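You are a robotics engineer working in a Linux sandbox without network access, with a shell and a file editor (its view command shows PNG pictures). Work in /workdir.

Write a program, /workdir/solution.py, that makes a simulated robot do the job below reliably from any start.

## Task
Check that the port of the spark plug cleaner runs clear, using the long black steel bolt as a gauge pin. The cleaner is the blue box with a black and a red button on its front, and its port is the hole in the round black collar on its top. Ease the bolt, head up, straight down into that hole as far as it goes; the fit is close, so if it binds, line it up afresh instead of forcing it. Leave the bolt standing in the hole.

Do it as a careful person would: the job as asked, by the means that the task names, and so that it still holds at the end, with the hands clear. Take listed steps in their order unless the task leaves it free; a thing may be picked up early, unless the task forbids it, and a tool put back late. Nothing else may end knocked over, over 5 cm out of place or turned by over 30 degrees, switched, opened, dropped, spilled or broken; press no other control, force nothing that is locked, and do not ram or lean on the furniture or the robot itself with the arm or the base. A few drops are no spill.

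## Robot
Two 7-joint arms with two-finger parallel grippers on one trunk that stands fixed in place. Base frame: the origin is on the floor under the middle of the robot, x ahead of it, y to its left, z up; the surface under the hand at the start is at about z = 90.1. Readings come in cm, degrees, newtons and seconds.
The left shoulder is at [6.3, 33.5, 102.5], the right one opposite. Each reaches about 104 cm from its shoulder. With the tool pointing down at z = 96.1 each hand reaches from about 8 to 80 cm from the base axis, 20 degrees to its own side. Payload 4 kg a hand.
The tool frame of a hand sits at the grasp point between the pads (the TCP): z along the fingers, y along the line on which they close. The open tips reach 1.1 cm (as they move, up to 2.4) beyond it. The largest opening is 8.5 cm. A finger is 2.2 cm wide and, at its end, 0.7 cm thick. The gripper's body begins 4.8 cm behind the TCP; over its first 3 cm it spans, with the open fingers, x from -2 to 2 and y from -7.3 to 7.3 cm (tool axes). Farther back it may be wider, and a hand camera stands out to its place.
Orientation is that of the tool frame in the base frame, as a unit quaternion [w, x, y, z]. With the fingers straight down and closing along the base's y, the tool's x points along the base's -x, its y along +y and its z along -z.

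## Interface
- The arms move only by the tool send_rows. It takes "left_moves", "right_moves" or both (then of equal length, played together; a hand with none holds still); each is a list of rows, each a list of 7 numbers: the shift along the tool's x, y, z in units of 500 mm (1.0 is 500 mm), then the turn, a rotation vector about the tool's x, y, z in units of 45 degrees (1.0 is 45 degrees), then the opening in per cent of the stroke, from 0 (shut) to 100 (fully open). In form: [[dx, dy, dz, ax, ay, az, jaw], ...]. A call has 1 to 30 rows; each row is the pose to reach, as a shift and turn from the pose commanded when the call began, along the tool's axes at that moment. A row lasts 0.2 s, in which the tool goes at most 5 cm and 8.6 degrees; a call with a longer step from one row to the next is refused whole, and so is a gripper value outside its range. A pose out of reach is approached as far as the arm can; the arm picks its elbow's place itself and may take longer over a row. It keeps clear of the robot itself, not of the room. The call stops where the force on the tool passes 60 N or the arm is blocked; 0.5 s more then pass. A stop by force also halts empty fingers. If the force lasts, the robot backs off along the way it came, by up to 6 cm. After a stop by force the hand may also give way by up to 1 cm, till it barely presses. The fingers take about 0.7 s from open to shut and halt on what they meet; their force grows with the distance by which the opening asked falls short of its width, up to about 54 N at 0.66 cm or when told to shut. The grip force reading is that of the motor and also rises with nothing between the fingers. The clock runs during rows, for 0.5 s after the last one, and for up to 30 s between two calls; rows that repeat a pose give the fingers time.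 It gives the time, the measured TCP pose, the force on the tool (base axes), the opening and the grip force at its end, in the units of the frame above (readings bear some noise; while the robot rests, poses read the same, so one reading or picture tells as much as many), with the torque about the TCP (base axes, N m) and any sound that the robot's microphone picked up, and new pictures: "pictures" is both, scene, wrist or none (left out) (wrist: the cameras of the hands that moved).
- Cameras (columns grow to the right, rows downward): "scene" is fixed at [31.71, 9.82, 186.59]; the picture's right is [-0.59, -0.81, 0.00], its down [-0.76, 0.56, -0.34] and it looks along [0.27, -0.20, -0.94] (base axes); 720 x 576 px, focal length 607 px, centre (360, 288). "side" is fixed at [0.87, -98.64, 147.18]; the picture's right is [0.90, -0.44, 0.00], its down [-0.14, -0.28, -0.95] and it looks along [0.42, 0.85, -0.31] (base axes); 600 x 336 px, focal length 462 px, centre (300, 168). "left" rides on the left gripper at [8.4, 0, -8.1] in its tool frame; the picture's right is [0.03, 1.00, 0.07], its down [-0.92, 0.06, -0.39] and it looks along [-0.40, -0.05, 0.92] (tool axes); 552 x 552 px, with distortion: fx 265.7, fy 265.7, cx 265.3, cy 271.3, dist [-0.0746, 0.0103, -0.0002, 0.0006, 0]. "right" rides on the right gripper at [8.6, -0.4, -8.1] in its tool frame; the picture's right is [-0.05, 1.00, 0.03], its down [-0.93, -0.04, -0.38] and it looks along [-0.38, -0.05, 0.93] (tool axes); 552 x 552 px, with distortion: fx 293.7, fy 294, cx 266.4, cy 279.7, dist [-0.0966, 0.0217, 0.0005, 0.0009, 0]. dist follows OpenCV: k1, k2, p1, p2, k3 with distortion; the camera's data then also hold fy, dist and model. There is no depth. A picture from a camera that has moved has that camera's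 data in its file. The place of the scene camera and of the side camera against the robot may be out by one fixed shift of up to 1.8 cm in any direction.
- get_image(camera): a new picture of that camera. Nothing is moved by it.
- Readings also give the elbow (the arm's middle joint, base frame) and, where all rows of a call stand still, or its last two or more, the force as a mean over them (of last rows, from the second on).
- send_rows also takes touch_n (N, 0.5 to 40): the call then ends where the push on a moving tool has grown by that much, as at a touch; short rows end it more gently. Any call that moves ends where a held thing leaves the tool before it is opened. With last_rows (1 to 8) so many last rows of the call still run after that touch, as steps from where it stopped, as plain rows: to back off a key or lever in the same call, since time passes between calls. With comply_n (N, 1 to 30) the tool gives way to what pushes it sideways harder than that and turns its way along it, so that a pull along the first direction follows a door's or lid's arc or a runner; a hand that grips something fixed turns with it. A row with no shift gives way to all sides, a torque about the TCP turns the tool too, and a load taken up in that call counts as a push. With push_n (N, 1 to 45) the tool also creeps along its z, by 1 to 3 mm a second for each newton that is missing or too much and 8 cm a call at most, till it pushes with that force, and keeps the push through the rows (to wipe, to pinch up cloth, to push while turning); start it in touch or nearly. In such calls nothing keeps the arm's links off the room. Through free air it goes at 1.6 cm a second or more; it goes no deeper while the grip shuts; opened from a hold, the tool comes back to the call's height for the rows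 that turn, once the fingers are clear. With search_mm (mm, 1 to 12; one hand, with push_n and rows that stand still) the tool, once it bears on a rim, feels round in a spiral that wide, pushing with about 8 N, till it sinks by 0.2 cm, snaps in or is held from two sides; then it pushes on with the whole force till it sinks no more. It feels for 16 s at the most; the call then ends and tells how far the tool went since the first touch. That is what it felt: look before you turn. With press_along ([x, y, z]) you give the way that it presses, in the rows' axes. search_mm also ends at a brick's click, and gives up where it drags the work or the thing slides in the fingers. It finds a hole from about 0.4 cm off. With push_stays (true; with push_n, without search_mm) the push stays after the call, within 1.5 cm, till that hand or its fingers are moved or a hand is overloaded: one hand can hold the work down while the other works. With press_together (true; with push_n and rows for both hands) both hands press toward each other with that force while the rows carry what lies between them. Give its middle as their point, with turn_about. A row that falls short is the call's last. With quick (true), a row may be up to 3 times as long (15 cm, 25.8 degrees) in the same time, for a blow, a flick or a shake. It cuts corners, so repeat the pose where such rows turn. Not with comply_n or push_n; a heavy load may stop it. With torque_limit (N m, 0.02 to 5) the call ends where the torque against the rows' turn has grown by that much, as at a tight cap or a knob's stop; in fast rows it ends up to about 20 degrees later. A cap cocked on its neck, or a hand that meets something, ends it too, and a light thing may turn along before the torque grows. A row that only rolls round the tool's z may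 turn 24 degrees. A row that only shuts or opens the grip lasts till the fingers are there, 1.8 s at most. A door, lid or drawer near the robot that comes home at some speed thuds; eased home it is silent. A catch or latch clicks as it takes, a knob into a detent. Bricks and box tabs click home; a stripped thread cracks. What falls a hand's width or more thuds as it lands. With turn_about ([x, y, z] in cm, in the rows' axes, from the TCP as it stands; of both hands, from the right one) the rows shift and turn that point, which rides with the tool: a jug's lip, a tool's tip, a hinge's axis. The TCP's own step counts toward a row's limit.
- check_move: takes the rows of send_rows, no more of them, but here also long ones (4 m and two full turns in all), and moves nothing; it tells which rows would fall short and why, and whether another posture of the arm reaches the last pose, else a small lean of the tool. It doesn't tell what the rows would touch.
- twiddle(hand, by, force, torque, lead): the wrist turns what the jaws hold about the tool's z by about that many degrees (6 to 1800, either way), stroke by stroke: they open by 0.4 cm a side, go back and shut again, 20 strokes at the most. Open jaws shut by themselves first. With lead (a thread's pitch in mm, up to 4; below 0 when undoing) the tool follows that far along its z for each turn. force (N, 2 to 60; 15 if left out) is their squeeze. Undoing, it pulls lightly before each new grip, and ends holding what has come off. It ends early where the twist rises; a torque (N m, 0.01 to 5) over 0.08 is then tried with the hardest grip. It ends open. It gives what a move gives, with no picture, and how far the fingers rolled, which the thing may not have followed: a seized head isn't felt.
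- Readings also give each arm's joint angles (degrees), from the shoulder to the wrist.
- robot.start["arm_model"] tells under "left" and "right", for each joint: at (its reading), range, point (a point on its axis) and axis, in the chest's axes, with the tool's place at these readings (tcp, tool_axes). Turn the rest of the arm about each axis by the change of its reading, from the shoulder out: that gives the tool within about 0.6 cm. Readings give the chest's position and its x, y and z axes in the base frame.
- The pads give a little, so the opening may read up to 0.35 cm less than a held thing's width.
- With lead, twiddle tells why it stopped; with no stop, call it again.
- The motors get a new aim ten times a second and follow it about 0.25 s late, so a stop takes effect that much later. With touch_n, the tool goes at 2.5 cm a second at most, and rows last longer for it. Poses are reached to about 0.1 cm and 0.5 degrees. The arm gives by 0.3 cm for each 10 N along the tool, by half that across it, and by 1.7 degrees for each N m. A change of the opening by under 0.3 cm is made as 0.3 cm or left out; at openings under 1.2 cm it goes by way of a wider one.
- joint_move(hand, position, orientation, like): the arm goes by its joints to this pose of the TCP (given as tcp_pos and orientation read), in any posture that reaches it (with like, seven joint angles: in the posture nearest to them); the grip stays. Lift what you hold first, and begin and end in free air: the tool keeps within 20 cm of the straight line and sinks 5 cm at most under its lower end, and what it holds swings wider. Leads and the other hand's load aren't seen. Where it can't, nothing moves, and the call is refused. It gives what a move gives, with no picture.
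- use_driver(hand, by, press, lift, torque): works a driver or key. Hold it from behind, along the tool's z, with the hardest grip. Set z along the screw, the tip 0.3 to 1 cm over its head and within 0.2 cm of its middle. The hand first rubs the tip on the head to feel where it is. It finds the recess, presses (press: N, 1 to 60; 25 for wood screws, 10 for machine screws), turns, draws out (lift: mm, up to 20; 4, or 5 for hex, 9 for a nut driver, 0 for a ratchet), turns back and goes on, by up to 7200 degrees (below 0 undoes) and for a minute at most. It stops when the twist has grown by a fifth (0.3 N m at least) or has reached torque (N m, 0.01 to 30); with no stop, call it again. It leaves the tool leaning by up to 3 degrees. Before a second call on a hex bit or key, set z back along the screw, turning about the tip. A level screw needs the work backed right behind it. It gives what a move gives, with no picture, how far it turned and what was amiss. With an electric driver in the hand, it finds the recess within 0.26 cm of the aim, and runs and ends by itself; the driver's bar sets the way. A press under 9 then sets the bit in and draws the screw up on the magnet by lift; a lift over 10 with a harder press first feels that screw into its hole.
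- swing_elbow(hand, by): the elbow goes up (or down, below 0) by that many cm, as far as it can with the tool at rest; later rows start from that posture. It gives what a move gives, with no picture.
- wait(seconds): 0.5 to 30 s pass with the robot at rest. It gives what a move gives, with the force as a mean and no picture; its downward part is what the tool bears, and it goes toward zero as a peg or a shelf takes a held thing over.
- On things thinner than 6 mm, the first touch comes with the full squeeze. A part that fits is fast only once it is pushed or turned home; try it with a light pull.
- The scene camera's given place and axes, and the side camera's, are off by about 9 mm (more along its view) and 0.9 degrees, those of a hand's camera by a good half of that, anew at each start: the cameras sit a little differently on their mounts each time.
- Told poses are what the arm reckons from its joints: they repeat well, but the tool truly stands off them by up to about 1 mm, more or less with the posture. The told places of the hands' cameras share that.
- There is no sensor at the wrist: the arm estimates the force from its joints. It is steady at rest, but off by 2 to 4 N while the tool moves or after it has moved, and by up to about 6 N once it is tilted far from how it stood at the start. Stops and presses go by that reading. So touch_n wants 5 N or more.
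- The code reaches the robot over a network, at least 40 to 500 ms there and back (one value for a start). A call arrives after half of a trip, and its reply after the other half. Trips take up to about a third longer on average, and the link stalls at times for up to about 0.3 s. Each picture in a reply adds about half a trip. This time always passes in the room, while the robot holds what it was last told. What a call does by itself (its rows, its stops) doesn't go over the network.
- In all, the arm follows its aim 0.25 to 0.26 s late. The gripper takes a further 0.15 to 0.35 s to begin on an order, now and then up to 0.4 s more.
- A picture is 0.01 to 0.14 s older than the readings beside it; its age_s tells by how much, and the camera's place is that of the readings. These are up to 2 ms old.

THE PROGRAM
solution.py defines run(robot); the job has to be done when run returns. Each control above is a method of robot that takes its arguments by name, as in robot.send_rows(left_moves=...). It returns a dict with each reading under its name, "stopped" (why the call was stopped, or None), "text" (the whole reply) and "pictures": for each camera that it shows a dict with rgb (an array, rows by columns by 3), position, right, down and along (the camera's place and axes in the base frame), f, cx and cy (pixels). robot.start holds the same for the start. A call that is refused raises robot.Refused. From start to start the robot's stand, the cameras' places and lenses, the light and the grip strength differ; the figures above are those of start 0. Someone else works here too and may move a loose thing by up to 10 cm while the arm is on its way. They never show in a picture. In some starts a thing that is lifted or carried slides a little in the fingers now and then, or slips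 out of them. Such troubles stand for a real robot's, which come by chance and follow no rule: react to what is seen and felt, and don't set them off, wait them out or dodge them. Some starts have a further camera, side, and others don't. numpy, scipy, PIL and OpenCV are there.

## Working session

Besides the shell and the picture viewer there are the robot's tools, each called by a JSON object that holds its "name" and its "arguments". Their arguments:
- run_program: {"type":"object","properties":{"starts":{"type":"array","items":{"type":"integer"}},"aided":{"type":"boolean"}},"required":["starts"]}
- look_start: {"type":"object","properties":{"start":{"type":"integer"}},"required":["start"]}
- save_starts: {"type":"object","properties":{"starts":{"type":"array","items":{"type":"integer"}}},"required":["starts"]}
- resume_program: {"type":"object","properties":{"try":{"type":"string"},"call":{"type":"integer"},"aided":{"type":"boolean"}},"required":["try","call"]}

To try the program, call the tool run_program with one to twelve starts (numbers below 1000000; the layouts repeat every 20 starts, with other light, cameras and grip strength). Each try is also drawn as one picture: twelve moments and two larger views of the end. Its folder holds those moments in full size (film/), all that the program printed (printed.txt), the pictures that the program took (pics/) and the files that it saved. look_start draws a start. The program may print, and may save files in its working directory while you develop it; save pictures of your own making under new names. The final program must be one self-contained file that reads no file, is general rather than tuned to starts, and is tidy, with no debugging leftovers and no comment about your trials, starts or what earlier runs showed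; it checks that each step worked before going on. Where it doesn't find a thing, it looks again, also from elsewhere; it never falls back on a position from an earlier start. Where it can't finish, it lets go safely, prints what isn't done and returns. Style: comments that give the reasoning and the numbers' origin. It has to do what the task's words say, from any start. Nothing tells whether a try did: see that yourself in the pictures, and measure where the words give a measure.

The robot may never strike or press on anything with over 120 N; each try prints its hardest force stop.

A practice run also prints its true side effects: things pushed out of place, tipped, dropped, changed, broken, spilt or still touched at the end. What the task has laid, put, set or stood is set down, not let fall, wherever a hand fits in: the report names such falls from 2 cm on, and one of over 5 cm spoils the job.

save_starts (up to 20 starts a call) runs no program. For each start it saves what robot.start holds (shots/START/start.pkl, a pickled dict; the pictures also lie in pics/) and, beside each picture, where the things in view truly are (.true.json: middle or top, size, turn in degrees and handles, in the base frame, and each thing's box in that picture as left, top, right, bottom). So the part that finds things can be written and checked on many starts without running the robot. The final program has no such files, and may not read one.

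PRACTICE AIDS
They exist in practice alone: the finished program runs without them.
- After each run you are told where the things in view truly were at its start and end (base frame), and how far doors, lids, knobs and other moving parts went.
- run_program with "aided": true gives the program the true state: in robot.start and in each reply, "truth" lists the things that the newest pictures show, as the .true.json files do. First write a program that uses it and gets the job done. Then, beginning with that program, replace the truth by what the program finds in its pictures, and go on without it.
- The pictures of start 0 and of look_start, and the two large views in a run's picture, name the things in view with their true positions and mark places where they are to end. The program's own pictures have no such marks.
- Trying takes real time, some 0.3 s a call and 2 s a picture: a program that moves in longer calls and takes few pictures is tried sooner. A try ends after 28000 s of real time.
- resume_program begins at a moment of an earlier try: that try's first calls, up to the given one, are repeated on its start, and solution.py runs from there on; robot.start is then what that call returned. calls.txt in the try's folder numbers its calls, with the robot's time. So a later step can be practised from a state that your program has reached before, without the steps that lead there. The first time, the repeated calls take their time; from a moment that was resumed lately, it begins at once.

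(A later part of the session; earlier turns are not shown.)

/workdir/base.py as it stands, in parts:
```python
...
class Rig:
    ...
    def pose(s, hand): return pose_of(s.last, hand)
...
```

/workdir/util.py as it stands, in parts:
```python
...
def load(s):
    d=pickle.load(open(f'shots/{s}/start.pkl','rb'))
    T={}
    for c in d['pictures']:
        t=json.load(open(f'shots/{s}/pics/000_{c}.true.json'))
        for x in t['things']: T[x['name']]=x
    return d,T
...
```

{"name": "run_program", "arguments": {"starts": [25,32,103,104,106,107,110,111,113,115], "aided": true}}

```text
start 25: the program ran to its end; ended at 37 s after 32 calls; force stops 0; side effects: none; picture: runs/006_start25/film.png
truly, at the start (base frame, cm): long M14 bolt middle [52.8, -1.1, 90.6], turned -87.0 degrees; plug port top [89.6, 2.7, 98.7], turned -87.0 degrees; tail lamp bulb middle [67.8, -12.3, 92.1], turned -109.0 degrees; 68 mm wheel bearing middle [62.3, 33.3, 90.7], turned -60.0 degrees
truly, at the end (base frame, cm): long M14 bolt middle [89.6, 2.8, 103.6], turned -82.0 degrees; plug port top [89.6, 2.7, 98.7], turned -87.0 degrees; spark lead's boot middle [83.5, -4.5, 99.5], turned 3.0 degrees; spark button middle [78.8, 0.2, 95.2], slid to -0.0 (shut 0.0, open 0.4); blast button middle [78.4, 6.7, 95.2], slid to -0.0 (shut 0.0, open 0.4); spark lead middle [93.7, -5.5, 101.8]; tail lamp bulb middle [73.9, -3.6, 92.1], turned -92.0 degrees; spark plug middle [73.0, 6.3, 90.6], turned -82.0 degrees; plug shield middle [94.3, 3.0, 119.7], turned to 96.4 degrees (shut 0.0, open 100.0); spark plug middle [74.5, 10.1, 90.6], turned -82.0 degrees; spark plug middle [73.3, 13.3, 90.6], turned -88.0 degrees; tail lamp bulb middle [80.1, -15.4, 92.1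], turned -40.0 degrees; spark plug middle [72.8, 17.2, 90.6], turned -84.0 degrees; tail lamp bulb middle [67.8, -12.3, 92.1], turned -109.0 degrees; bearing packer feed lever middle [82.0, 23.2, 121.8], turned to -0.0 degrees (shut 0.0, open 70.0); bearing packer quill middle [85.2, 29.5, 107.0], slid to -0.0 (shut 0.0, open 7.5)
truly, parts that move: spark button slides from 0 (shut) to 4 (open) mm: -0 at the start, -0 to -0 on the way, -0 at the end; blast button slides from 0 (shut) to 4 (open) mm: -0 at the start, -0 to -0 on the way, -0 at the end; bearing packer feed lever turns from 0 (shut) to 70 (open) degrees: -0 at the start, -0 to -0 on the way, -0 at the end; bulb test button slides from 0 (shut) to 4 (open) mm: -0 at the start, -0 to -0 on the way, -0 at the end; plug shield turns from 0 (shut) to 100 (open) degrees: 96.4 at the start, 96.4 to 96.4 on the way, 96.4 at the end; bearing packer quill slides from 0 (shut) to 75 (open) mm: -0 at the start, -0 to -0 on the way, -0 at the end

start 32: the program ran to its end; ended at 82 s after 48 calls; force stops 0; side effects: none; picture: runs/006_start32/film.png
truly, at the start (base frame, cm): long M14 bolt middle [44.6, 3.8, 90.3], turned -84.0 degrees; plug port top [81.2, 9.7, 98.4], turned -84.0 degrees; bearing packer feed lever middle [72.4, 29.7, 121.4], turned to -0.0 degrees (shut 0.0, open 70.0); 68 mm wheel bearing middle [60.1, 29.5, 90.4], turned -39.0 degrees; tail lamp bulb middle [60.9, -3.5, 91.8], turned -118.0 degrees; 68 mm wheel bearing middle [57.4, 41.4, 90.4], turned -23.0 degrees; spark plug middle [63.9, 22.8, 90.3], turned -84.0 degrees; spark plug middle [65.1, 19.5, 90.3], turned -84.0 degrees; spark plug middle [65.1, 15.8, 90.3], turned -76.0 degrees; spark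 plug middle [64.2, 11.6, 90.3], turned -60.0 degrees; radiator cap middle [59.1, -27.6, 90.1], turned -108.0 degrees; 68 mm wheel bearing middle [49.6, 51.8, 90.4], turned -98.0 degrees; bearing packer quill middle [75.3, 36.3, 106.7], slid to -0.0 (shut 0.0, open 7.5); blast button middle [69.8, 13.0, 94.9], slid to -0.0 (shut 0.0, open 0.4); tail lamp bulb middle [67.1, 0.4, 91.8], turned -49.0 degrees; tail lamp bulb middle [71.2, -13.1, 91.8], turned -31.0 degrees
truly, at the end (base frame, cm): long M14 bolt middle [44.8, 3.4, 90.3], turned -78.0 degrees; plug port top [81.2, 9.7, 98.4], turned -84.0 degrees; aluminum blanking plate middle [72.6, 90.3, 90.6], turned -84.0 degrees; heater dial middle [63.7, 56.1, 93.7], turned to 0.0 degrees (shut 0.0, open 120.0); radiator cap middle [59.1, -27.6, 90.1], turned -108.0 degrees; steel disc middle [55.7, 88.5, 90.0], turned -84.0 degrees; bearing packer quill middle [75.3, 36.3, 106.7], slid to -0.0 (shut 0.0, open 7.5); tool battery middle [65.0, -41.8, 92.6], turned -99.0 degrees; tool battery middle [60.6, -53.1, 92.6], turned -86.0 degrees
truly, parts that move: bearing packer feed lever turns from 0 (shut) to 70 (open) degrees: -0 at the start, -0 to -0 on the way, -0 at the end; bearing packer quill slides from 0 (shut) to 75 (open) mm: -0 at the start, -0 to -0 on the way, -0 at the end; blast button slides from 0 (shut) to 4 (open) mm: -0 at the start, -0 to -0 on the way, -0 at the end; spark button slides from 0 (shut) to 4 (open) mm: -0 at the start, -0 to -0 on the way, -0 at the end; bulb test button slides from 0 (shut) to 4 (open) mm: -0 at the start, -0 to -0 on the way, -0 at the end; plug shield turns from 0 (shut) to 100 (open) degrees: 90 at the start, 90 to 90 on the way, 90 at the end; heater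 dial turns from 0 (shut) to 120 (open) degrees: 0 at the start, 0 to 0 on the way, 0 at the end

start 103: the program ran to its end; ended at 109 s after 85 calls; force stops 3, the hardest at 84 N; side effects: none; picture: runs/006_start103/film.png
truly, at the start (base frame, cm): long M14 bolt middle [47.6, -0.9, 91.8], turned -84.0 degrees; plug port top [84.2, 5.0, 99.9], turned -84.0 degrees; 68 mm wheel bearing middle [55.5, 26.5, 91.9], turned -74.0 degrees; tail lamp bulb middle [64.0, -9.6, 93.3], turned -71.0 degrees; tail lamp bulb middle [65.7, -3.2, 93.3], turned -102.0 degrees; 68 mm wheel bearing middle [54.5, 38.2, 91.9], turned -79.0 degrees; spark plug middle [67.3, 14.6, 91.8], turned -85.0 degrees; spark plug middle [67.0, 18.9, 91.8], turned -99.0 degrees; spark plug middle [67.7, 11.2, 91.8], turned -85.0 degrees; bearing packer feed lever middle [75.5, 25.0, 123.0], turned to -0.0 degrees (shut 0.0, open 70.0); spark plug middle [68.0, 7.4, 91.8], turned -88.0 degrees; blast button middle [72.9, 8.3, 96.4], slid to -0.0 (shut 0.0, open 0.4)
truly, at the end (base frame, cm): long M14 bolt middle [49.2, 8.5, 91.8], turned -52.0 degrees; plug port top [84.2, 5.0, 99.9], turned -84.0 degrees; tool battery middle [66.5, -46.3, 94.1], turned -76.0 degrees
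truly, parts that move: bearing packer feed lever turns from 0 (shut) to 70 (open) degrees: -0 at the start, -0 to -0 on the way, -0 at the end; blast button slides from 0 (shut) to 4 (open) mm: -0 at the start, -0 to -0 on the way, -0 at the end; spark button slides from 0 (shut) to 4 (open) mm: -0 at the start, -0 to -0 on the way, -0 at the end; bulb test button slides from 0 (shut) to 4 (open) mm: -0 at the start, -0 to -0 on the way, -0 at the end; plug shield turns from 0 (shut) to 100 (open) degrees: 95.7 at the start, 95.7 to 95.7 on the way, 95.7 at the end; bearing packer quill slides from 0 (shut) to 75 (open) mm: -0 at the start, -0 to -0 on the way, -0 at the end; heater dial turns from 0 (shut) to 120 (open) degrees: 0 at the start, 0 to 0 on the way, 0 at the end

start 104: the program ran to its end; ended at 44 s after 30 calls; force stops 0; side effects: none; picture: runs/006_start104/film.png
truly, at the start (base frame, cm): long M14 bolt middle [51.9, -2.8, 90.5], turned -85.0 degrees; plug port top [88.5, 2.5, 98.6], turned -85.0 degrees; 68 mm wheel bearing middle [61.4, 21.7, 90.6], turned -16.0 degrees; 68 mm wheel bearing middle [56.4, 35.1, 90.6], turned -12.0 degrees; tail lamp bulb middle [66.8, -8.4, 92.0], turned -60.0 degrees; tail lamp bulb middle [68.8, -13.6, 92.0], turned -31.0 degrees; spark plug middle [71.8, 12.4, 90.5], turned -86.0 degrees; spark plug middle [71.6, 16.0, 90.5], turned -99.0 degrees; spark plug middle [71.6, 9.0, 90.5], turned -80.0 degrees
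truly, at the end (base frame, cm): long M14 bolt middle [91.3, 2.9, 103.5], turned -85.0 degrees; plug port top [88.5, 2.5, 98.6], turned -85.0 degrees; 68 mm wheel bearing middle [61.4, 21.7, 90.6], turned -16.0 degrees; 68 mm wheel bearing middle [56.4, 35.1, 90.6], turned -12.0 degrees; bearing packer feed lever middle [80.0, 22.7, 121.6], turned to -0.0 degrees (shut 0.0, open 70.0); shop sponge middle [32.9, 50.7, 91.3]; spark plug middle [71.6, 16.0, 90.5], turned -99.0 degrees; spark plug middle [71.8, 12.4, 90.5], turned -86.0 degrees; spark plug middle [71.6, 9.0, 90.5], turned -80.0 degrees; 68 mm wheel bearing middle [64.8, 45.6, 90.6], turned -109.0 degrees; spark plug middle [72.8, 4.7, 90.5], turned -96.0 degrees; sanding block middle [50.9, 54.5, 91.1], turned -12.0 degrees
truly, parts that move: spark button slides from 0 (shut) to 4 (open) mm: -0 at the start, -0 to -0 on the way, -0 at the end; blast button slides from 0 (shut) to 4 (open) mm: -0 at the start, -0 to -0 on the way, -0 at the end; bearing packer feed lever turns from 0 (shut) to 70 (open) degrees: -0 at the start, -0 to -0 on the way, -0 at the end; bulb test button slides from 0 (shut) to 4 (open) mm: -0 at the start, -0 to -0 on the way, -0 at the end; plug shield turns from 0 (shut) to 100 (open) degrees: 97.2 at the start, 97.2 to 97.2 on the way, 97.2 at the end; bearing packer quill slides from 0 (shut) to 75 (open) mm: -0 at the start, -0 to -0 on the way, -0 at the end

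start 106: the program ran to its end; ended at 36 s after 32 calls; force stops 0; side effects: none; picture: runs/006_start106/film.png
truly, at the start (base frame, cm): long M14 bolt middle [50.7, -3.2, 90.8], turned -91.0 degrees; plug port top [87.7, -2.0, 98.9], turned -91.0 degrees; radiator cap middle [61.0, -35.7, 90.6], turned -46.0 degrees; tail lamp bulb middle [66.7, -15.3, 92.3], turned -140.0 degrees; 68 mm wheel bearing middle [59.7, 22.4, 90.9], turned -33.0 degrees; tail lamp bulb middle [72.3, -24.2, 92.3], turned -142.0 degrees; tool battery middle [61.9, -47.9, 93.1], turned -129.0 degrees; 68 mm wheel bearing middle [62.2, 32.3, 90.9], turned -97.0 degrees; spark plug middle [71.6, 13.6, 90.8], turned -92.0 degrees; spark plug middle [71.2, 2.7, 90.8], turned -83.0 degrees; spark plug middle [72.2, 9.7, 90.8], turned -92.0 degrees; spark plug middle [72.1, 6.2, 90.8], turned -92.0 degrees
truly, at the end (base frame, cm): long M14 bolt middle [48.2, -9.5, 90.8], turned -127.0 degrees; plug port top [87.7, -2.0, 98.9], turned -91.0 degrees; spark lead's boot middle [81.1, -8.7, 99.7], turned -1.0 degrees; spark button middle [76.7, -3.7, 95.4], slid to -0.0 (shut 0.0, open 0.4); spark lead middle [91.2, -10.4, 102.0]; plug shield middle [92.3, -2.1, 119.9], turned to 95.8 degrees (shut 0.0, open 100.0); blast button middle [76.9, 2.8, 95.4], slid to -0.0 (shut 0.0, open 0.4); tail lamp bulb middle [76.9, -12.6, 92.3], turned -86.0 degrees; tail lamp bulb middle [66.7, -15.3, 92.3], turned -140.0 degrees; spark plug middle [71.2, 2.7, 90.8], turned -83.0 degrees; spark plug middle [72.1, 6.2, 90.8], turned -92.0 degrees; tail lamp bulb middle [72.3, -24.2, 92.3], turned -142.0 degrees; bulb test button middle [81.2, -28.0, 94.2], slid to -0.0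 (shut 0.0, open 0.4); bulb tester middle [89.2, -24.0, 94.1], turned -91.0 degrees; spark plug middle [72.2, 9.7, 90.8], turned -92.0 degrees; bearing packer feed lever middle [81.6, 19.0, 121.9], turned to -0.0 degrees (shut 0.0, open 70.0)
truly, parts that move: spark button slides from 0 (shut) to 4 (open) mm: -0 at the start, -0 to -0 on the way, -0 at the end; blast button slides from 0 (shut) to 4 (open) mm: -0 at the start, -0 to -0 on the way, -0 at the end; bulb test button slides from 0 (shut) to 4 (open) mm: -0 at the start, -0 to -0 on the way, -0 at the end; bearing packer feed lever turns from 0 (shut) to 70 (open) degrees: -0 at the start, -0 to -0 on the way, -0 at the end; plug shield turns from 0 (shut) to 100 (open) degrees: 95.8 at the start, 95.8 to 95.8 on the way, 95.8 at the end

start 107: the program ran to its end; ended at 37 s after 32 calls; force stops 0; side effects: none; picture: runs/006_start107/film.png
truly, at the start (base frame, cm): long M14 bolt middle [47.3, -1.9, 90.0], turned -89.0 degrees; plug port top [84.3, 0.4, 98.1], turned -89.0 degrees; tail lamp bulb middle [62.9, -16.1, 91.5], turned -44.0 degrees; 68 mm wheel bearing middle [63.0, 22.7, 90.1], turned -91.0 degrees; tail lamp bulb middle [66.8, -4.3, 91.5], turned -140.0 degrees; spark plug middle [68.4, 11.6, 90.0], turned -90.0 degrees; spark plug middle [68.4, 8.1, 90.0], turned -90.0 degrees; tail lamp bulb middle [68.9, -15.1, 91.5], turned -65.0 degrees; spark plug middle [68.8, 15.0, 90.0], turned -96.0 degrees; spark plug middle [68.2, 4.3, 90.0], turned -81.0 degrees; bearing packer feed lever middle [77.5, 21.2, 121.2], turned to -0.0 degrees (shut 0.0, open 70.0); blast button middle [73.3, 4.8, 94.6], slid to -0.0 (shut 0.0, open 0.4); radiator cap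 middle [65.4, -31.1, 89.8], turned -91.0 degrees; 68 mm wheel bearing middle [57.4, 39.7, 90.1], turned -75.0 degrees
truly, at the end (base frame, cm): long M14 bolt middle [84.3, 0.4, 103.0], turned -89.0 degrees; plug port top [84.3, 0.4, 98.1], turned -89.0 degrees; spark lead's boot middle [77.9, -6.5, 98.9], turned 1.0 degrees; spark button middle [73.4, -1.7, 94.6], slid to -0.0 (shut 0.0, open 0.4); blast button middle [73.3, 4.8, 94.6], slid to -0.0 (shut 0.0, open 0.4); spark lead middle [88.0, -7.9, 101.2]; tail lamp bulb middle [66.8, -4.3, 91.5], turned -140.0 degrees; plug shield middle [88.2, 0.5, 118.9], turned to 91.3 degrees (shut 0.0, open 100.0); spark plug middle [68.2, 4.3, 90.0], turned -81.0 degrees; spark plug middle [68.4, 8.1, 90.0], turned -90.0 degrees; spark plug middle [68.4, 11.6, 90.0], turned -90.0 degrees; tail lamp bulb middle [68.9, -15.1, 91.5], turned -65.0 degrees; spark plug middle [68.8, 15.0, 90.0], turned -96.0 degrees; tail lamp bulb middle [62.9, -16.1, 91.5], turned -44.0 degrees; bearing packer feed lever middle [77.5, 21.2, 121.2], turned to -0.0 degrees (shut 0.0, open 70.0); bearing packer quill middle [81.0, 27.4, 106.4], slid to -0.0 (shut 0.0, open 7.5)
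truly, parts that move: bearing packer feed lever turns from 0 (shut) to 70 (open) degrees: -0 at the start, -0 to -0 on the way, -0 at the end; blast button slides from 0 (shut) to 4 (open) mm: -0 at the start, -0 to -0 on the way, -0 at the end; spark button slides from 0 (shut) to 4 (open) mm: -0 at the start, -0 to -0 on the way, -0 at the end; bulb test button slides from 0 (shut) to 4 (open) mm: -0 at the start, -0 to -0 on the way, -0 at the end; plug shield turns from 0 (shut) to 100 (open) degrees: 91.3 at the start, 91.3 to 91.3 on the way, 91.3 at the end; bearing packer quill slides from 0 (shut) to 75 (open) mm: -0 at the start, -0 to -0 on the way, -0 at the end

start 110: the program ran to its end; ended at 38 s after 32 calls; force stops 0; side effects: none; picture: runs/006_start110/film.png
truly, at the start (base frame, cm): long M14 bolt middle [49.4, -0.5, 91.8], turned -85.0 degrees; plug port top [86.1, 4.6, 99.9], turned -85.0 degrees; 68 mm wheel bearing middle [63.1, 24.9, 91.9], turned -21.0 degrees; 68 mm wheel bearing middle [54.7, 44.2, 91.9], turned -117.0 degrees; radiator cap middle [63.9, -32.1, 91.6], turned -95.0 degrees; shop sponge middle [30.9, 53.2, 92.6]
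truly, at the end (base frame, cm): 
truly, parts that move: spark button slides from 0 (shut) to 4 (open) mm: -0 at the start, -0 to -0 on the way, -0 at the end; blast button slides from 0 (shut) to 4 (open) mm: -0 at the start, -0 to -0 on the way, -0 at the end; bearing packer feed lever turns from 0 (shut) to 70 (open) degrees: -0 at the start, -0 to -0 on the way, -0 at the end; bulb test button slides from 0 (shut) to 4 (open) mm: -0 at the start, -0 to -0 on the way, -0 at the end; plug shield turns from 0 (shut) to 100 (open) degrees: 100 at the start, 100 to 100 on the way, 100 at the end; bearing packer quill slides from 0 (shut) to 75 (open) mm: -0 at the start, -0 to -0 on the way, -0 at the end

start 111: the program ran to its end; ended at 52 s after 32 calls; force stops 0; side effects: none; picture: runs/006_start111/film.png
truly, at the start (base frame, cm): long M14 bolt middle [45.1, -5.9, 91.7], turned -97.0 degrees; plug port top [82.0, -8.2, 99.8], turned -97.0 degrees; tail lamp bulb middle [59.1, -11.8, 93.2], turned -90.0 degrees; 68 mm wheel bearing middle [64.9, 15.9, 91.8], turned -93.0 degrees; 68 mm wheel bearing middle [59.3, 26.5, 91.8], turned -33.0 degrees; spark plug middle [65.9, -2.0, 91.7], turned -85.0 degrees; spark plug middle [67.7, 4.9, 91.7], turned -98.0 degrees; spark plug middle [67.3, 1.4, 91.7], turned -98.0 degrees; spark plug middle [68.3, 8.8, 91.7], turned -92.0 degrees; bearing packer feed lever middle [77.9, 13.2, 122.8], turned to -0.0 degrees (shut 0.0, open 70.0); radiator cap middle [53.5, -36.5, 91.5], turned -57.0 degrees; tail lamp bulb middle [60.9, -25.4, 93.2], turned -108.0 degrees; blast button middle [71.7, -2.5, 96.3], slid to -0.0 (shut 0.0, open 0.4); spark button middle [70.9, -8.9, 96.3], slid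 to -0.0 (shut 0.0, open 0.4)
truly, at the end (base frame, cm): long M14 bolt middle [82.1, -8.2, 104.7], turned -97.0 degrees; plug port top [82.0, -8.2, 99.8], turned -97.0 degrees; spark lead's boot middle [74.8, -14.3, 100.6], turned -7.0 degrees; spark button middle [70.9, -8.9, 96.3], slid to -0.0 (shut 0.0, open 0.4); blast button middle [71.7, -2.5, 96.3], slid to -0.0 (shut 0.0, open 0.4); spark lead middle [84.7, -17.0, 102.9]; plug shield middle [85.6, -8.6, 120.5], turned to 89.5 degrees (shut 0.0, open 100.0); spark plug middle [65.9, -2.0, 91.7], turned -85.0 degrees; spark plug middle [67.3, 1.4, 91.7], turned -98.0 degrees; tail lamp bulb middle [59.1, -11.8, 93.2], turned -90.0 degrees; spark plug middle [67.7, 4.9, 91.7], turned -98.0 degrees; spark plug middle [68.3, 8.8, 91.7], turned -92.0 degrees; tail lamp bulb middle [70.6, -25.5, 93.2], turned -125.0 degrees; bearing packer feed lever middle [77.9, 13.2, 122.8], turned to -0.0 degrees (shut 0.0, open 70.0); tail lamp bulb middle [60.9, -25.4, 93.2], turned -108.0 degrees; bearing packer quill middle [82.2, 19.0, 108.1], slid to -0.0 (shut 0.0, open 7.5)
truly, parts that move: bearing packer feed lever turns from 0 (shut) to 70 (open) degrees: -0 at the start, -0 to -0 on the way, -0 at the end; blast button slides from 0 (shut) to 4 (open) mm: -0 at the start, -0 to -0 on the way, -0 at the end; spark button slides from 0 (shut) to 4 (open) mm: -0 at the start, -0 to -0 on the way, -0 at the end; bearing packer quill slides from 0 (shut) to 75 (open) mm: -0 at the start, -0 to -0 on the way, -0 at the end; plug shield turns from 0 (shut) to 100 (open) degrees: 89.5 at the start, 89.5 to 89.5 on the way, 89.5 at the end; bulb test button slides from 0 (shut) to 4 (open) mm: -0 at the start, -0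 to -0 on the way, -0 at the end

start 113: the program ran to its end; ended at 57 s after 46 calls; force stops 0; side effects: none; picture: runs/006_start113/film.png
truly, at the start (base frame, cm): long M14 bolt middle [50.1, -2.9, 90.0], turned -94.0 degrees; plug port top [87.1, -3.3, 98.1], turned -94.0 degrees; tail lamp bulb middle [64.0, -18.8, 91.5], turned -92.0 degrees; tail lamp bulb middle [66.8, -9.7, 91.5], turned -125.0 degrees; radiator cap middle [68.1, -39.0, 89.8], turned -104.0 degrees; tool battery middle [60.9, -50.6, 92.3], turned -61.0 degrees; tail lamp bulb middle [73.5, -17.2, 91.5], turned -86.0 degrees; 68 mm wheel bearing middle [69.3, 20.6, 90.1], turned -71.0 degrees
truly, at the end (base frame, cm): long M14 bolt middle [87.2, -3.2, 103.1], turned -72.0 degrees; plug port top [87.1, -3.3, 98.1], turned -94.0 degrees; spark lead's boot middle [80.2, -9.8, 98.9], turned -4.0 degrees; spark button middle [76.1, -4.6, 94.6], slid to -0.0 (shut 0.0, open 0.4); blast button middle [76.5, 1.9, 94.6], slid to -0.0 (shut 0.0, open 0.4); spark lead middle [90.3, -11.9, 101.3]; spark plug middle [70.3, 2.1, 90.0], turned -95.0 degrees; spark plug middle [71.9, 5.6, 90.0], turned -95.0 degrees; tail lamp bulb middle [66.8, -9.7, 91.5], turned -125.0 degrees; plug shield middle [92.4, -3.7, 119.2], turned to 100.0 degrees (shut 0.0, open 100.0); tail lamp bulb middle [73.5, -17.2, 91.5], turned -86.0 degrees; spark plug middle [72.4, 9.3, 90.0], turned -86.0 degrees; spark plug middle [73.0, 13.0, 90.0], turned -89.0 degrees; bearing packer feed lever middle [82.0, 17.9, 121.2], turned to -0.0 degrees (shut 0.0, open 70.0); tail lamp bulb middle [64.0, -18.8, 91.5], turned -92.0 degrees; bearing packer quill middle [85.9, 23.8, 106.4],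 slid to -0.0 (shut 0.0, open 7.5)
truly, parts that move: spark button slides from 0 (shut) to 4 (open) mm: -0 at the start, -0 to -0 on the way, -0 at the end; blast button slides from 0 (shut) to 4 (open) mm: -0 at the start, -0 to -0 on the way, -0 at the end; bearing packer feed lever turns from 0 (shut) to 70 (open) degrees: -0 at the start, -0 to -0 on the way, -0 at the end; bulb test button slides from 0 (shut) to 4 (open) mm: -0 at the start, -0 to -0 on the way, -0 at the end; plug shield turns from 0 (shut) to 100 (open) degrees: 100 at the start, 100 to 100 on the way, 100 at the end; bearing packer quill slides from 0 (shut) to 75 (open) mm: -0 at the start, -0 to -0 on the way, -0 at the end

start 115: the program ran to its end; ended at 69 s after 53 calls; force stops 0; side effects: bulb tipped; bulb was pushed out of place; picture: runs/006_start115/film.png
truly, at the start (base frame, cm): long M14 bolt middle [50.8, -3.1, 91.4], turned -85.0 degrees; plug port top [87.5, 1.9, 99.5], turned -85.0 degrees; 68 mm wheel bearing middle [59.2, 22.5, 91.5], turned -68.0 degrees; tail lamp bulb middle [68.2, -9.6, 92.9], turned -139.0 degrees; 68 mm wheel bearing middle [57.3, 39.1, 91.5], turned -33.0 degrees; shop sponge middle [32.3, 50.6, 92.2]
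truly, at the end (base frame, cm): long M14 bolt middle [56.3, -14.7, 91.3], turned 25.0 degrees; plug port top [87.5, 1.9, 99.5], turned -85.0 degrees; spark lead middle [91.8, -6.2, 102.6]; spark lead's boot middle [81.6, -5.5, 100.3], turned 5.0 degrees; plug shield middle [92.7, 2.3, 120.6], turned to 100.0 degrees (shut 0.0, open 100.0); bulb test button middle [83.7, -24.7, 94.8], slid to -0.0 (shut 0.0, open 0.4); bulb tester middle [91.2, -19.9, 94.7], turned -85.0 degrees; tail lamp bulb middle [77.7, -15.1, 92.9], turned -48.0 degrees; tail lamp bulb middle [77.0, -22.3, 92.9], turned -53.0 degrees; spark button middle [76.7, -1.0, 96.0], slid to -0.0 (shut 0.0, open 0.4); blast button middle [76.2, 5.5, 96.0], slid to -0.0 (shut 0.0, open 0.4); shop sponge middle [32.3, 50.6, 92.2]; spark plug middle [71.3, 4.7, 91.4], turned -84.0 degrees; radiator cap middle [71.3, -38.4, 91.2], turned -37.0 degrees; radiator cap tester middle [90.0, -46.3, 96.7], turned -79.0 degrees; 68 mm wheel bearing middle [57.3, 39.1, 91.5], turned -33.0 degrees
truly, parts that move: spark button slides from 0 (shut) to 4 (open) mm: -0 at the start, -0 to -0 on the way, -0 at the end; blast button slides from 0 (shut) to 4 (open) mm: -0 at the start, -0 to -0 on the way, -0 at the end; bearing packer feed lever turns from 0 (shut) to 70 (open) degrees: -0 at the start, -0 to -0 on the way, -0 at the end; plug shield turns from 0 (shut) to 100 (open) degrees: 100 at the start, 100 to 100 on the way, 100 at the end; bulb test button slides from 0 (shut) to 4 (open) mm: -0 at the start, -0 to -0 on the way, -0 at the end; cap tester pump turns from 0 (shut) to 32 (open) degrees: -0 at the start, -0 to -0 on the way, -0 at the end; vent button slides from 0 (shut) to 4 (open) mm: -0 at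 the start, -0 to -0 on the way, -0 at the end
```

```bash
cd /workdir && cat > sh.sh <<'E'
#!/bin/bash
sed 's/ \[2.4, 2.1, 9.9\]//; s/ F \[[^]]*\]//; s/ elb \[[^]]*\]//; s/ None$//; s/\. / /g; s/  */ /g; s/; the commanded pose.*//; s/the force on the tool changed by as much as was asked/touch/' "$@"
E
chmod +x sh.sh; for s in 32 103 115; do echo == $s; ./sh.sh runs/006_start$s/out.txt | grep -B2 -A0 'LOST\|GIVE' | grep -v '^--\|^LOST' | cut -c1-230; ./sh.sh runs/006_start$s/out.txt | grep 'lost_scene\| b2 \| near\| in '; done; for s in 104 106 113; do echo == $s;  ./sh.sh runs/006_start$s/out.txt | grep '^ \|LOST' | cut -c1-200; done
```

```text
== 32
 lift [44.8, 3.4, 90.3] -78.0 93 [-1.34 0.38 4.49]
left t 24.5 [47.01 3.71 94.54] err [-7.49 7.59 0.14] [-0.2 0.1 41.9] w 0.0 q [ 33 36 1 76 -6 75 -34.] stopped in row 1 (left hand): the held thing left the tool
 b2 [44.6, 3.8, 90.3] -84.0 92 [-1.52 0.03 4.28]
left t 18.6 [46.71 4.03 91.83] err [0.04 0.01 1.05] [-0.1 0 0.1] w 3.4 q [ 33 36 2 80 -6 70 -35.] stopped in row 11 (left hand): touch
left t 24.5 [47.01 3.71 94.54] err [-7.49 7.59 0.14] [-0.2 0.1 41.9] w 0.0 q [ 33 36 1 76 -6 75 -34.] stopped in row 1 (left hand): the held thing left the tool
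LOST stopped in row 1 (left hand): the held thing left the tool
 lost_scene [44.8, 3.4, 90.3] -78.0 93 [12.96 10.26 33.71]
 b2 [44.8, 3.4, 90.3] -78.0 93 [4.9 7.53 3.4 ]
left t 42.2 [36.17 4.34 91.83] err [-10.66 0.51 1.05] [-0.1 0.1 41.9] w 3.36 q [ 28 23 -13 104 -4 53 -91.] stopped in row 11 (left hand): touch
 near [44.8, 3.4, 90.3] -78.0 93 [-22.69 9.22 -19.01]
 in [44.8, 3.4, 90.3] -78.0 93 [-29.19 13.79 -86.58]
== 103
 near [49.2, 8.5, 91.8] -52.0 93 [-23.6 -7.17 -23.69]
left t 33.9 [ 88.85 3.07 110.83] err [-23.39 2.3 -0.07] [-0.3 0.2 1.1] w 0.0 q [ 37 52 10 60 -86 -35 67.] stopped in row 6 (left hand): the force on the tool passed its limit at 84 N (the readings are from after the stop)
 near [49.2, 8.5, 91.8] -52.0 93 [19.95 0.16 1.39]
left t 65.4 [29.36 8.64 93.27] err [-82.88 7.87 -17.63] [-3.6 80.3 -4.2] w 0.0 q [ 168 -43 89 117 -135 -72 83.] stopped in row 2 (left hand): the force on the tool passed its limit at 72 N (the readings are from after the stop)
 hov [49.2, 8.5, 91.8] -52.0 93 [-23.78 12.78 -36.34]
left t 100.5 [ 77.56 46.4 101.4 ] err [-69.68 49.13 -8.3 ] [ 6.6 18.3 37.5] w 0.76 q [ 38 53 55 87 -134 -20 93.] stopped in row 4 (left hand): the force on the tool passed its limit at 73 N (the readings are from after the stop)
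 b2 [49.2, 8.5, 91.8] -52.0 93 [ 1.04 -9.13 3.94]
left t 15.7 [49.67 -0.66 93.37] err [0 0.02 1.09] [ 0.1 -0.1 0.1] w 3.4 q [ 44 43 18 66 -17 80 -31.] stopped in row 11 (left hand): touch
 near [49.2, 8.5, 91.8] -52.0 93 [-23.6 -7.17 -23.69]
left t 33.9 [ 88.85 3.07 110.83] err [-23.39 2.3 -0.07] [-0.3 0.2 1.1] w 0.0 q [ 37 52 10 60 -86 -35 67.] stopped in row 6 (left hand): the force on the tool passed its limit at 84 N (the readings are from after the stop)
LOST stopped in row 6 (left hand): the force on the tool passed its limit at 84 N (the readings are from after the stop)
 lost_scene [49.2, 8.5, 91.8] -52.0 93 [20.32 16.22 36.25]
 b2 [49.2, 8.5, 91.8] -52.0 93 [16.02 15.88 1.82]
left t 52.7 [27.17 11.02 93.34] err [-23.67 1.24 1.06] [-0 0.3 1.1] w 3.44 q [ 155 -30 96 122 -154 -57 68.] stopped in row 11 (left hand): touch
 near [49.2, 8.5, 91.8] -52.0 93 [19.95 0.16 1.39]
left t 65.4 [29.36 8.64 93.27] err [-82.88 7.87 -17.63] [-3.6 80.3 -4.2] w 0.0 q [ 168 -43 89 117 -135 -72 83.] stopped in row 2 (left hand): the force on the tool passed its limit at 72 N (the readings are from after the stop)
LOST stopped in row 2 (left hand): the force on the tool passed its limit at 72 N (the readings are from after the stop)
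 lost_scene [49.2, 8.5, 91.8] -52.0 93 [22.13 13.12 35.3 ]
 b2 [49.2, 8.5, 91.8] -52.0 93 [18.92 13.76 -0.05]
 near [49.2, 8.5, 91.8] -52.0 93 [-17.76 19.91 -2.25]
left t 100.5 [ 77.56 46.4 101.4 ] err [-69.68 49.13 -8.3 ] [ 6.6 18.3 37.5] w 0.76 q [ 38 53 55 87 -134 -20 93.] stopped in row 4 (left hand): the force on the tool passed its limit at 73 N (the readings are from after the stop)
LOST stopped in row 4 (left hand): the force on the tool passed its limit at 73 N (the readings are from after the stop)
 lost_scene [49.2, 8.5, 91.8] -52.0 93 [ 0.07 31.82 31.97]
== 115
right t 25.5 [ 59.7 0.85 110.47] err [ 0.03 -0.06 -0.03] [ 0.1 -0.2 0.1] w 1.0 q [ 32 24 -14 122 -34 -52 24.]
right t 26.7 [ 69.55 0.29 110.43] err [-0.02 -0.04 -0.07] [ 0 -0 0.1] w 0.0 q [ 37 33 -8 102 -54 -51 39.] stopped in row 3 (right hand): the held thing left the tool
 b2 [50.8, -3.1, 91.4] -85.0 92 [-1.49 0.02 4.17]
right t 15.7 [52.83 -2.92 92.94] err [-0.04 -0 1.06] [ 0.1 0 -0.1] w 3.44 q [ 40 45 19 63 -16 82 -16.] stopped in row 12 (right hand): touch
right t 26.7 [ 69.55 0.29 110.43] err [-0.02 -0.04 -0.07] [ 0 -0 0.1] w 0.0 q [ 37 33 -8 102 -54 -51 39.] stopped in row 3 (right hand): the held thing left the tool
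LOST stopped in row 3 (right hand): the held thing left the tool
 lost_scene [56.3, -14.7, 91.3] 25.0 93 [ 6.34 -3.82 31.27]
 b2 [56.3, -14.7, 91.3] 25.0 93 [0.82 5.74 9.09]
 near [56.3, -14.7, 91.3] 25.0 93 [-27.8 7.53 -18.96]
 in [56.3, -14.7, 91.3] 25.0 93 [-25.76 12.14 -30.61]
== 104
 b16 [51.9, -2.8, 90.5] -85.0 92 [-0.08 0.01 16.03]
 b7 [45.9, -5.0, 90.5] -85.0 92 [-6.97 1.63 10.1 ]
 b2 [45.9, -5.0, 90.5] -85.0 92 [-1.47 -0.04 4.26]
 lift [46.0, -5.0, 92.9] -85.0 92 [-1.71 -0.03 2.04]
 turned [52.4, -3.3, 92.8] -128.0 92 [-1.79 0.03 2.08]
 up [55.3, -5.6, 98.5] -129.0 180 [-1.83 0.04 2.06]
 far [72.3, 1.0, 107.4] -89.0 179 [-1.89 0.07 2.04]
 side [80.5, -2.8, 107.4] -97.0 179 [-1.89 0.05 1.91]
 near [83.9, 2.0, 106.1] -106.0 166 [-3.04 0.04 2.97]
 hov [88.6, 2.6, 106.2] -107.0 167 [-2.98 -0.03 2.99]
LOST stopped in row 1 (left hand): the held thing left the tool
 lost [91.3, 2.9, 103.5] -85.0 137 [41.72 21.31 30.38]
 lost_scene [91.3, 2.9, 103.5] -85.0 137 [41.72 21.31 30.38]
== 106
 b16 [50.7, -3.2, 90.8] -91.0 92 [ 2.86 -1.93 17.86]
 b7 [50.7, -3.2, 90.8] -91.0 92 [ 2.79 -2.02 17.4 ]
 b2 [50.7, -3.2, 90.8] -91.0 92 [ 2.13 -2.08 12.41]
 lift [48.2, -9.5, 90.8] -127.0 93 [-3.2 2.33 11.68]
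 turned [48.2, -9.5, 90.8] -127.0 93 [-3.79 2.41 11.84]
 up [48.2, -9.5, 90.8] -127.0 93 [-17.14 2.48 1.44]
 far [48.2, -9.5, 90.8] -127.0 93 [-27.89 0.5 -8.18]
 side [48.2, -9.5, 90.8] -127.0 93 [-29.32 -4.08 -16.03]
 near [48.2, -9.5, 90.8] -127.0 93 [-29.74 0.48 -19.01]
 hov [48.2, -9.5, 90.8] -127.0 93 [-31.79 2.89 -30.16]
 hov2 [48.2, -9.5, 90.8] -127.0 93 [-31.69 2.79 -30.35]
 in [48.2, -9.5, 90.8] -127.0 93 [-27.83 2.86 -31.03]
 end [48.2, -9.5, 90.8] -127.0 93 [-27.79 2.84 -22.98]
== 113
 b16 [50.1, -2.9, 90.0] -94.0 92 [-0.03 0 15.99]
 b7 [50.1, -2.9, 90.0] -94.0 92 [-0.76 0.03 9.14]
 b2 [50.1, -2.9, 90.0] -94.0 92 [-1.51 0.03 4.25]
LOST stopped in row 1 (left hand): the held thing left the tool
 lost [50.1, -4.1, 90.0] -89.0 94 [ 1.81 23.19 29.56]
 lost_scene [50.1, -4.1, 90.0] -89.0 94 [ 1.81 23.19 29.56]
 b16 [50.1, -4.1, 90.0] -89.0 94 [ 0.05 0.02 15.97]
 b7 [50.1, -4.1, 90.0] -89.0 94 [-0.81 -0.06 9.24]
 b2 [50.1, -4.1, 90.0] -89.0 94 [-1.49 -0.02 4.19]
 lift [50.1, -4.0, 92.5] -87.0 94 [-1.73 -0.06 2.03]
 turned [51.6, -4.2, 92.3] -129.0 93 [-1.78 -0.01 2.01]
 up [54.3, -6.6, 97.8] -108.0 179 [-1.93 0.17 1.91]
 far [70.7, -2.2, 106.9] -72.0 178 [-1.9 -0.06 1.96]
 side [78.3, -7.3, 106.9] -72.0 179 [-1.92 0.02 1.91]
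 near [81.7, -3.0, 107.0] -72.0 179 [-1.81 -0.13 2 ]
 hov [87.1, -3.3, 107.0] -72.0 179 [-1.78 -0 2.05]
 hov2 [87.1, -3.3, 105.8] -72.0 179 [-1.86 0.01 1.96]
 in [87.1, -3.3, 103.1] -72.0 178 [-1.89 0.01 1.94]
 end [87.2, -3.2, 103.1] -72.0 180 [-1.78 -0.18 10.11]
```

```bash
cd /workdir && echo 106; ./sh.sh runs/006_start106/out.txt | head -8 | cut -c1-200; echo 32;  ./sh.sh runs/006_start32/out.txt | sed -n '10,19p' | cut -c1-170; echo 103; ./sh.sh runs/006_start103/out.txt | sed -n '11,19p'| cut -c1-170; echo 115;  ./sh.sh runs/006_start115/out.txt | sed -n '11,19p'| cut -c1-170; echo 104;  ./sh.sh runs/006_start104/out.txt | sed -n '11,12p;21,27p'| cut -c1-170; echo 25;  ./sh.sh runs/006_start25/out.txt | grep '^ ' | tail -10;  echo 113; ./sh.sh runs/006_start113/out.txt | sed -n '11,12p'| cut -c1-170
```

```text
106
left t 3.5 [ 35.01 34.99 120.06] err [ 0.01 -0.01 0.06] [-0.1 -0 -0.1] w 8.53 q [ 65 -8 59 82 7 102 175.]
right t 8.5 [ 49.08 -6.42 108.63] err [-1.62 -3.22 1.83] [ 0.6 -0.1 28.8] w 8.53 q [175 -45 98 66 46 102 -35.]
 b16 [50.7, -3.2, 90.8] -91.0 92 [ 2.86 -1.93 17.86]
right t 10.1 [ 49.23 -6.44 108.18] err [-3.55 -3.2 8.4 ] [ 2.4 -7.8 28.5] w 3.44 q [175 -47 95 66 48 102 -36.]
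 b7 [50.7, -3.2, 90.8] -91.0 92 [ 2.79 -2.02 17.4 ]
right t 11.2 [ 49.81 -6.12 103.19] err [-2.97 -2.88 8.41] [ 2.3 -7.8 28.3] w 3.44 q [174 -50 97 72 50 96 -39.]
 b2 [50.7, -3.2, 90.8] -91.0 92 [ 2.13 -2.08 12.41]
right t 14.3 [50.3 -5.91 99.8 ] err [-2.48 -2.67 8.52] [ 2.3 -7.8 28.3] w 3.44 q [174 -52 98 75 51 92 -40.]
32
left t 19.8 [46.7 4.02 92.05] err [0.03 0 0.02] [-0.3 0 0.1] w 3.4 q [ 33 36 2 80 -6 70 -35.]
left t 21.6 [46.7 4.03 92.03] err [0.03 0.01 0 ] [-0.3 0 0.1] w 1.4 q [ 33 36 2 80 -6 70 -35.]
left t 22.7 [46.7 4.01 94.56] err [ 0.03 -0.01 0.03] [-0.3 0 0.1] w 1.4 q [ 33 35 2 77 -6 74 -36.]
 lift [44.8, 3.4, 90.3] -78.0 93 [-1.34 0.38 4.49]
left t 24.5 [47.01 3.71 94.54] err [-7.49 7.59 0.14] [-0.2 0.1 41.9] w 0.0 q [ 33 36 1 76 -6 75 -34.] stopped in row 1 (left hand): the held thing left the tool
LOST stopped in row 1 (left hand): the held thing left the tool
left t 27.8 [ 20.24 11.93 117.52] err [-19.76 -8.07 0.12] [-0 0 42.] w 8.52 q [ 42 -5 -6 88 -7 102 -52.]
left t 29.6 [ 20.34 11.84 117.51] err [-19.66 -8.16 0.11] [-0.1 -0 42.2] w 8.52 q [ 46 -13 -23 96 14 90 -73.]
 lost [44.8, 3.4, 90.3] -78.0 93 [12.96 10.26 33.71]
 lost_scene [44.8, 3.4, 90.3] -78.0 93 [12.96 10.26 33.71]
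103
left t 17.9 [49.71 -0.69 93.58] err [ 0.04 -0.01 0.01] [ 0.1 -0.1 -0 ] w 0.0 q [ 44 43 18 65 -17 80 -31.]
left t 18.8 [49.65 -0.67 96.04] err [-0.02 0.01 -0.03] [ 0.1 -0.1 0.1] w 0.0 q [ 43 42 18 63 -17 84 -32.]
 lift [49.2, 8.5, 91.8] -52.0 93 [ 1.11 -9.16 4.14]
left t 21.1 [53.17 -5.56 95.95] err [-0 -0.02 0.05] [ 0.1 -0.1 -0.1] w 0.0 q [42 53 10 38 -7 96 4.]
 turned [49.2, 8.5, 91.8] -52.0 93 [-11.36 -8.24 5.81]
left t 25.2 [ 53.16 -5.49 101.91] err [-0.01 0.05 0.01] [-0 -0.1 0.1] w 0.0 q [ 26 35 -17 133 -2 -66 10.]
 up [49.2, 8.5, 91.8] -52.0 93 [-12.03 -8.23 -10.06]
left t 27.0 [ 56.18 -5.44 110.89] err [ 0.01 0.1 -0.01] [-0.2 -0 -0.1] w 0.0 q [ 57 24 3 118 -49 -51 27.]
left t 28.6 [ 66.34 3.17 110.94] err [0.04 0.05 0.04] [-0.3 -0 0.2] w 0.0 q [ 54 32 10 103 -72 -53 41.]
115
right t 18.0 [52.85 -2.92 93.12] err [-0.02 -0 -0.02] [ 0.2 0 -0.1] w 1.4 q [ 40 45 19 63 -16 82 -16.]
right t 18.8 [52.92 -2.87 95.64] err [0.05 0.05 0 ] [ 0.1 0 -0.1] w 1.4 q [ 39 44 19 60 -16 86 -17.]
 lift [50.8, -3.0, 93.9] -85.0 92 [-1.86 -0.05 2.02]
right t 20.3 [56.67 0.87 95.37] err [ 0 -0.04 -0.13] [-0.1 0.2 0.2] w 1.12 q [ 38 54 13 39 -10 96 5.]
 turned [54.8, -0.3, 92.0] -53.0 101 [-1.7 -0.09 3.65]
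right t 24.0 [ 56.65 0.93 101.48] err [-0.02 0.02 -0.02] [-0.1 0.2 0.1] w 1.0 q [ 18 36 -20 133 -2 -67 12.]
 up [59.1, 2.6, 99.0] -49.0 178 [-1.92 0.01 3.36]
right t 25.5 [ 59.7 0.85 110.47] err [ 0.03 -0.06 -0.03] [ 0.1 -0.2 0.1] w 1.0 q [ 32 24 -14 122 -34 -52 24.]
right t 26.7 [ 69.55 0.29 110.43] err [-0.02 -0.04 -0.07] [ 0 -0 0.1] w 0.0 q [ 37 33 -8 102 -54 -51 39.] stopped in row 3 (right hand): the held thing left the tool
104
left t 19.2 [47.94 -4.88 92.24] err [-0.03 -0.06 0.05] [-0.1 -0.1 -0.1] w 1.4 q [ 49 45 21 64 -20 80 -33.]
left t 20.2 [47.97 -4.86 94.69] err [-0 -0.04 0 ] [ 0 -0.1 -0.1] w 1.4 q [ 49 44 21 61 -20 84 -34.]
left t 32.4 [ 78.95 -2.89 109.59] err [ 0.02 -0.04 -0.01] [-0 -0 0.1] w 1.35 q [ 47 47 9 75 -78 -44 55.]
 side [80.5, -2.8, 107.4] -97.0 179 [-1.89 0.05 1.91]
left t 34.1 [ 81.5 1.84 109.61] err [-0.03 -0.05 0.01] [-0.1 -0.1 -0 ] w 0.05 q [ 42 46 10 78 -72 -40 50.]
 near [83.9, 2.0, 106.1] -106.0 166 [-3.04 0.04 2.97]
left t 35.6 [ 86.18 2.37 109.65] err [ 0.05 -0.02 0.05] [-0.1 -0 -0.1] w 0.0 q [ 39 50 10 68 -76 -35 56.]
 hov [88.6, 2.6, 106.2] -107.0 167 [-2.98 -0.03 2.99]
left t 37.2 [ 86.07 2.28 108.51] err [ 0.04 -0.01 0.11] [-0.1 -0.1 -0.1] w 0.0 q [ 39 50 11 69 -74 -36 53.] stopped in row 1 (left hand): the held thing left the tool
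25
 lift [52.8, -1.1, 93.1] -87.0 92 [-1.84 0.02 1.98]
 turned [53.6, -1.7, 93.0] -126.0 93 [-1.82 -0.01 1.98]
 up [56.5, -4.0, 98.5] -127.0 180 [-1.87 0.06 2.04]
 far [73.3, 1.9, 107.4] -82.0 180 [-1.92 0 2.01]
 side [81.5, -2.2, 107.4] -82.0 180 [-1.93 -0 1.98]
 near [84.2, 2.4, 107.4] -82.0 180 [-1.95 0.05 1.96]
 hov [89.7, 2.7, 107.4] -82.0 180 [-1.92 0.01 2.01]
 hov2 [89.6, 2.7, 106.3] -82.0 179 [-1.9 0.03 2.03]
 in [89.6, 2.8, 103.7] -82.0 179 [-1.87 -0.01 2.01]
 end [89.7, 2.8, 103.6] -82.0 180 [-1.93 -0.02 10.16]
113
left t 15.7 [52.15 -3.09 91.82] err [-0.02 -0.05 -0.03] [ 0.1 -0.1 -0.1] w 1.4 q [ 37 49 4 55 -7 83 -29.]
left t 16.9 [52.13 -3.08 94.35] err [-0.04 -0.04 -0 ] [ 0.1 -0.1 -0.1] w 0.0 q [ 37 48 4 53 -7 86 -30.] stopped in row 1 (left hand): the held thing left the tool
```

```bash
cd /workdir && python3 -c "
from util import *
for s in range(20):
    d,T=load(s); print(s,np.round(d['left_joint angles']).astype(int),np.round(d['right_joint angles']).astype(int),np.round(d['left_elbow']).astype(int),np.round(d['right_elbow']).astype(int))
L=pickle.load(open('runs/006_start106/log.pkl','rb')); print(L[0][3]['right_joint angles'])
"
```

```text
0 [ 31   6  -4  75   0  99 145] [ 33   1   4  77   0 103 151] [ 10  31 144] [  7 -33 145]
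1 [ 37   2   7  78   0 100 150] [ 32   4   0  76   0 100 148] [  8  33 144] [  9 -32 145]
2 [-19  12 -49  74   9  98 151] [ 29   8  -8  68   1 104 144] [ 14  36 144] [ 12 -30 144]
3 [ 30   0   1  80   0 100 151] [ 32   4   0  76   0 100 147] [  6  33 145] [  9 -32 144]
4 [ 32   6  -2  77   0  98 146] [ 32   8  -4  70   0 103 145] [ 10  31 144] [ 11 -31 144]
5 [ 31   5  -2  69   0 106 147] [ 32   5  -1  78   0  98 147] [ 10  31 144] [  9 -32 144]
6 [ 29   8  -8  73   1  98 143] [ 28   0  -1  82   0  98 151] [ 12  30 144] [  6 -34 145]
7 [ 23   4 -10  79   1  96 147] [ 28   5  -5  70   0 106 147] [  9  32 144] [  9 -32 144]
8 [ 32   4   0  78   0  98 148] [ 36  10  -2  72   0  99 143] [  9  32 144] [ 12 -29 144]
9 [ 39  13  -1  68   0 100 140] [-28  12 -59  74  11  99 152] [ 14  28 144] [ 13 -38 144]
10 [ 28   0  -1  81   0 100 151] [ 36   9   0  70   0 101 144] [  6  34 145] [ 12 -30 144]
11 [ 40  11   2  68   0 101 143] [ 29   0   0  80   0  99 151] [ 12  28 144] [  6 -33 145]
12 [-40   9 -64  78   8  98 157] [ 38  11  -1  70   0  98 141] [ 10  38 144] [ 13 -28 144]
13 [ 26   3  -7  80   0  96 148] [ 14   2 -18  81   1  96 148] [  8  32 145] [  8 -33 145]
14 [ 34  11  -5  68   1 101 141] [ 32   0   2  80   0 100 151] [ 13  29 144] [  6 -33 145]
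15 [ 34   6   0  75   0  99 146] [ 29   6  -5  67   0 106 146] [ 10  31 144] [ 10 -31 144]
16 [ 35   9  -1  72   0  99 143] [107 -12  64  80  11 105 139] [ 12  30 144] [  9 -40 144]
17 [ 31   6  -2  68   0 106 147] [ 32   4   0  77   0  99 148] [ 10  31 144] [  9 -32 144]
18 [ 33   5  -1  79   0  97 147] [ 11   3 -22  80   1  96 147] [  9  32 144] [  8 -33 145]
19 [ 32   9  -6  73   1  98 142] [100  -7  63  74   7 109 145] [ 12  30 144] [  8 -38 144]
[133.9, -19.2, 92.3, 77.1, 19.6, 101.4, 142.5]
```

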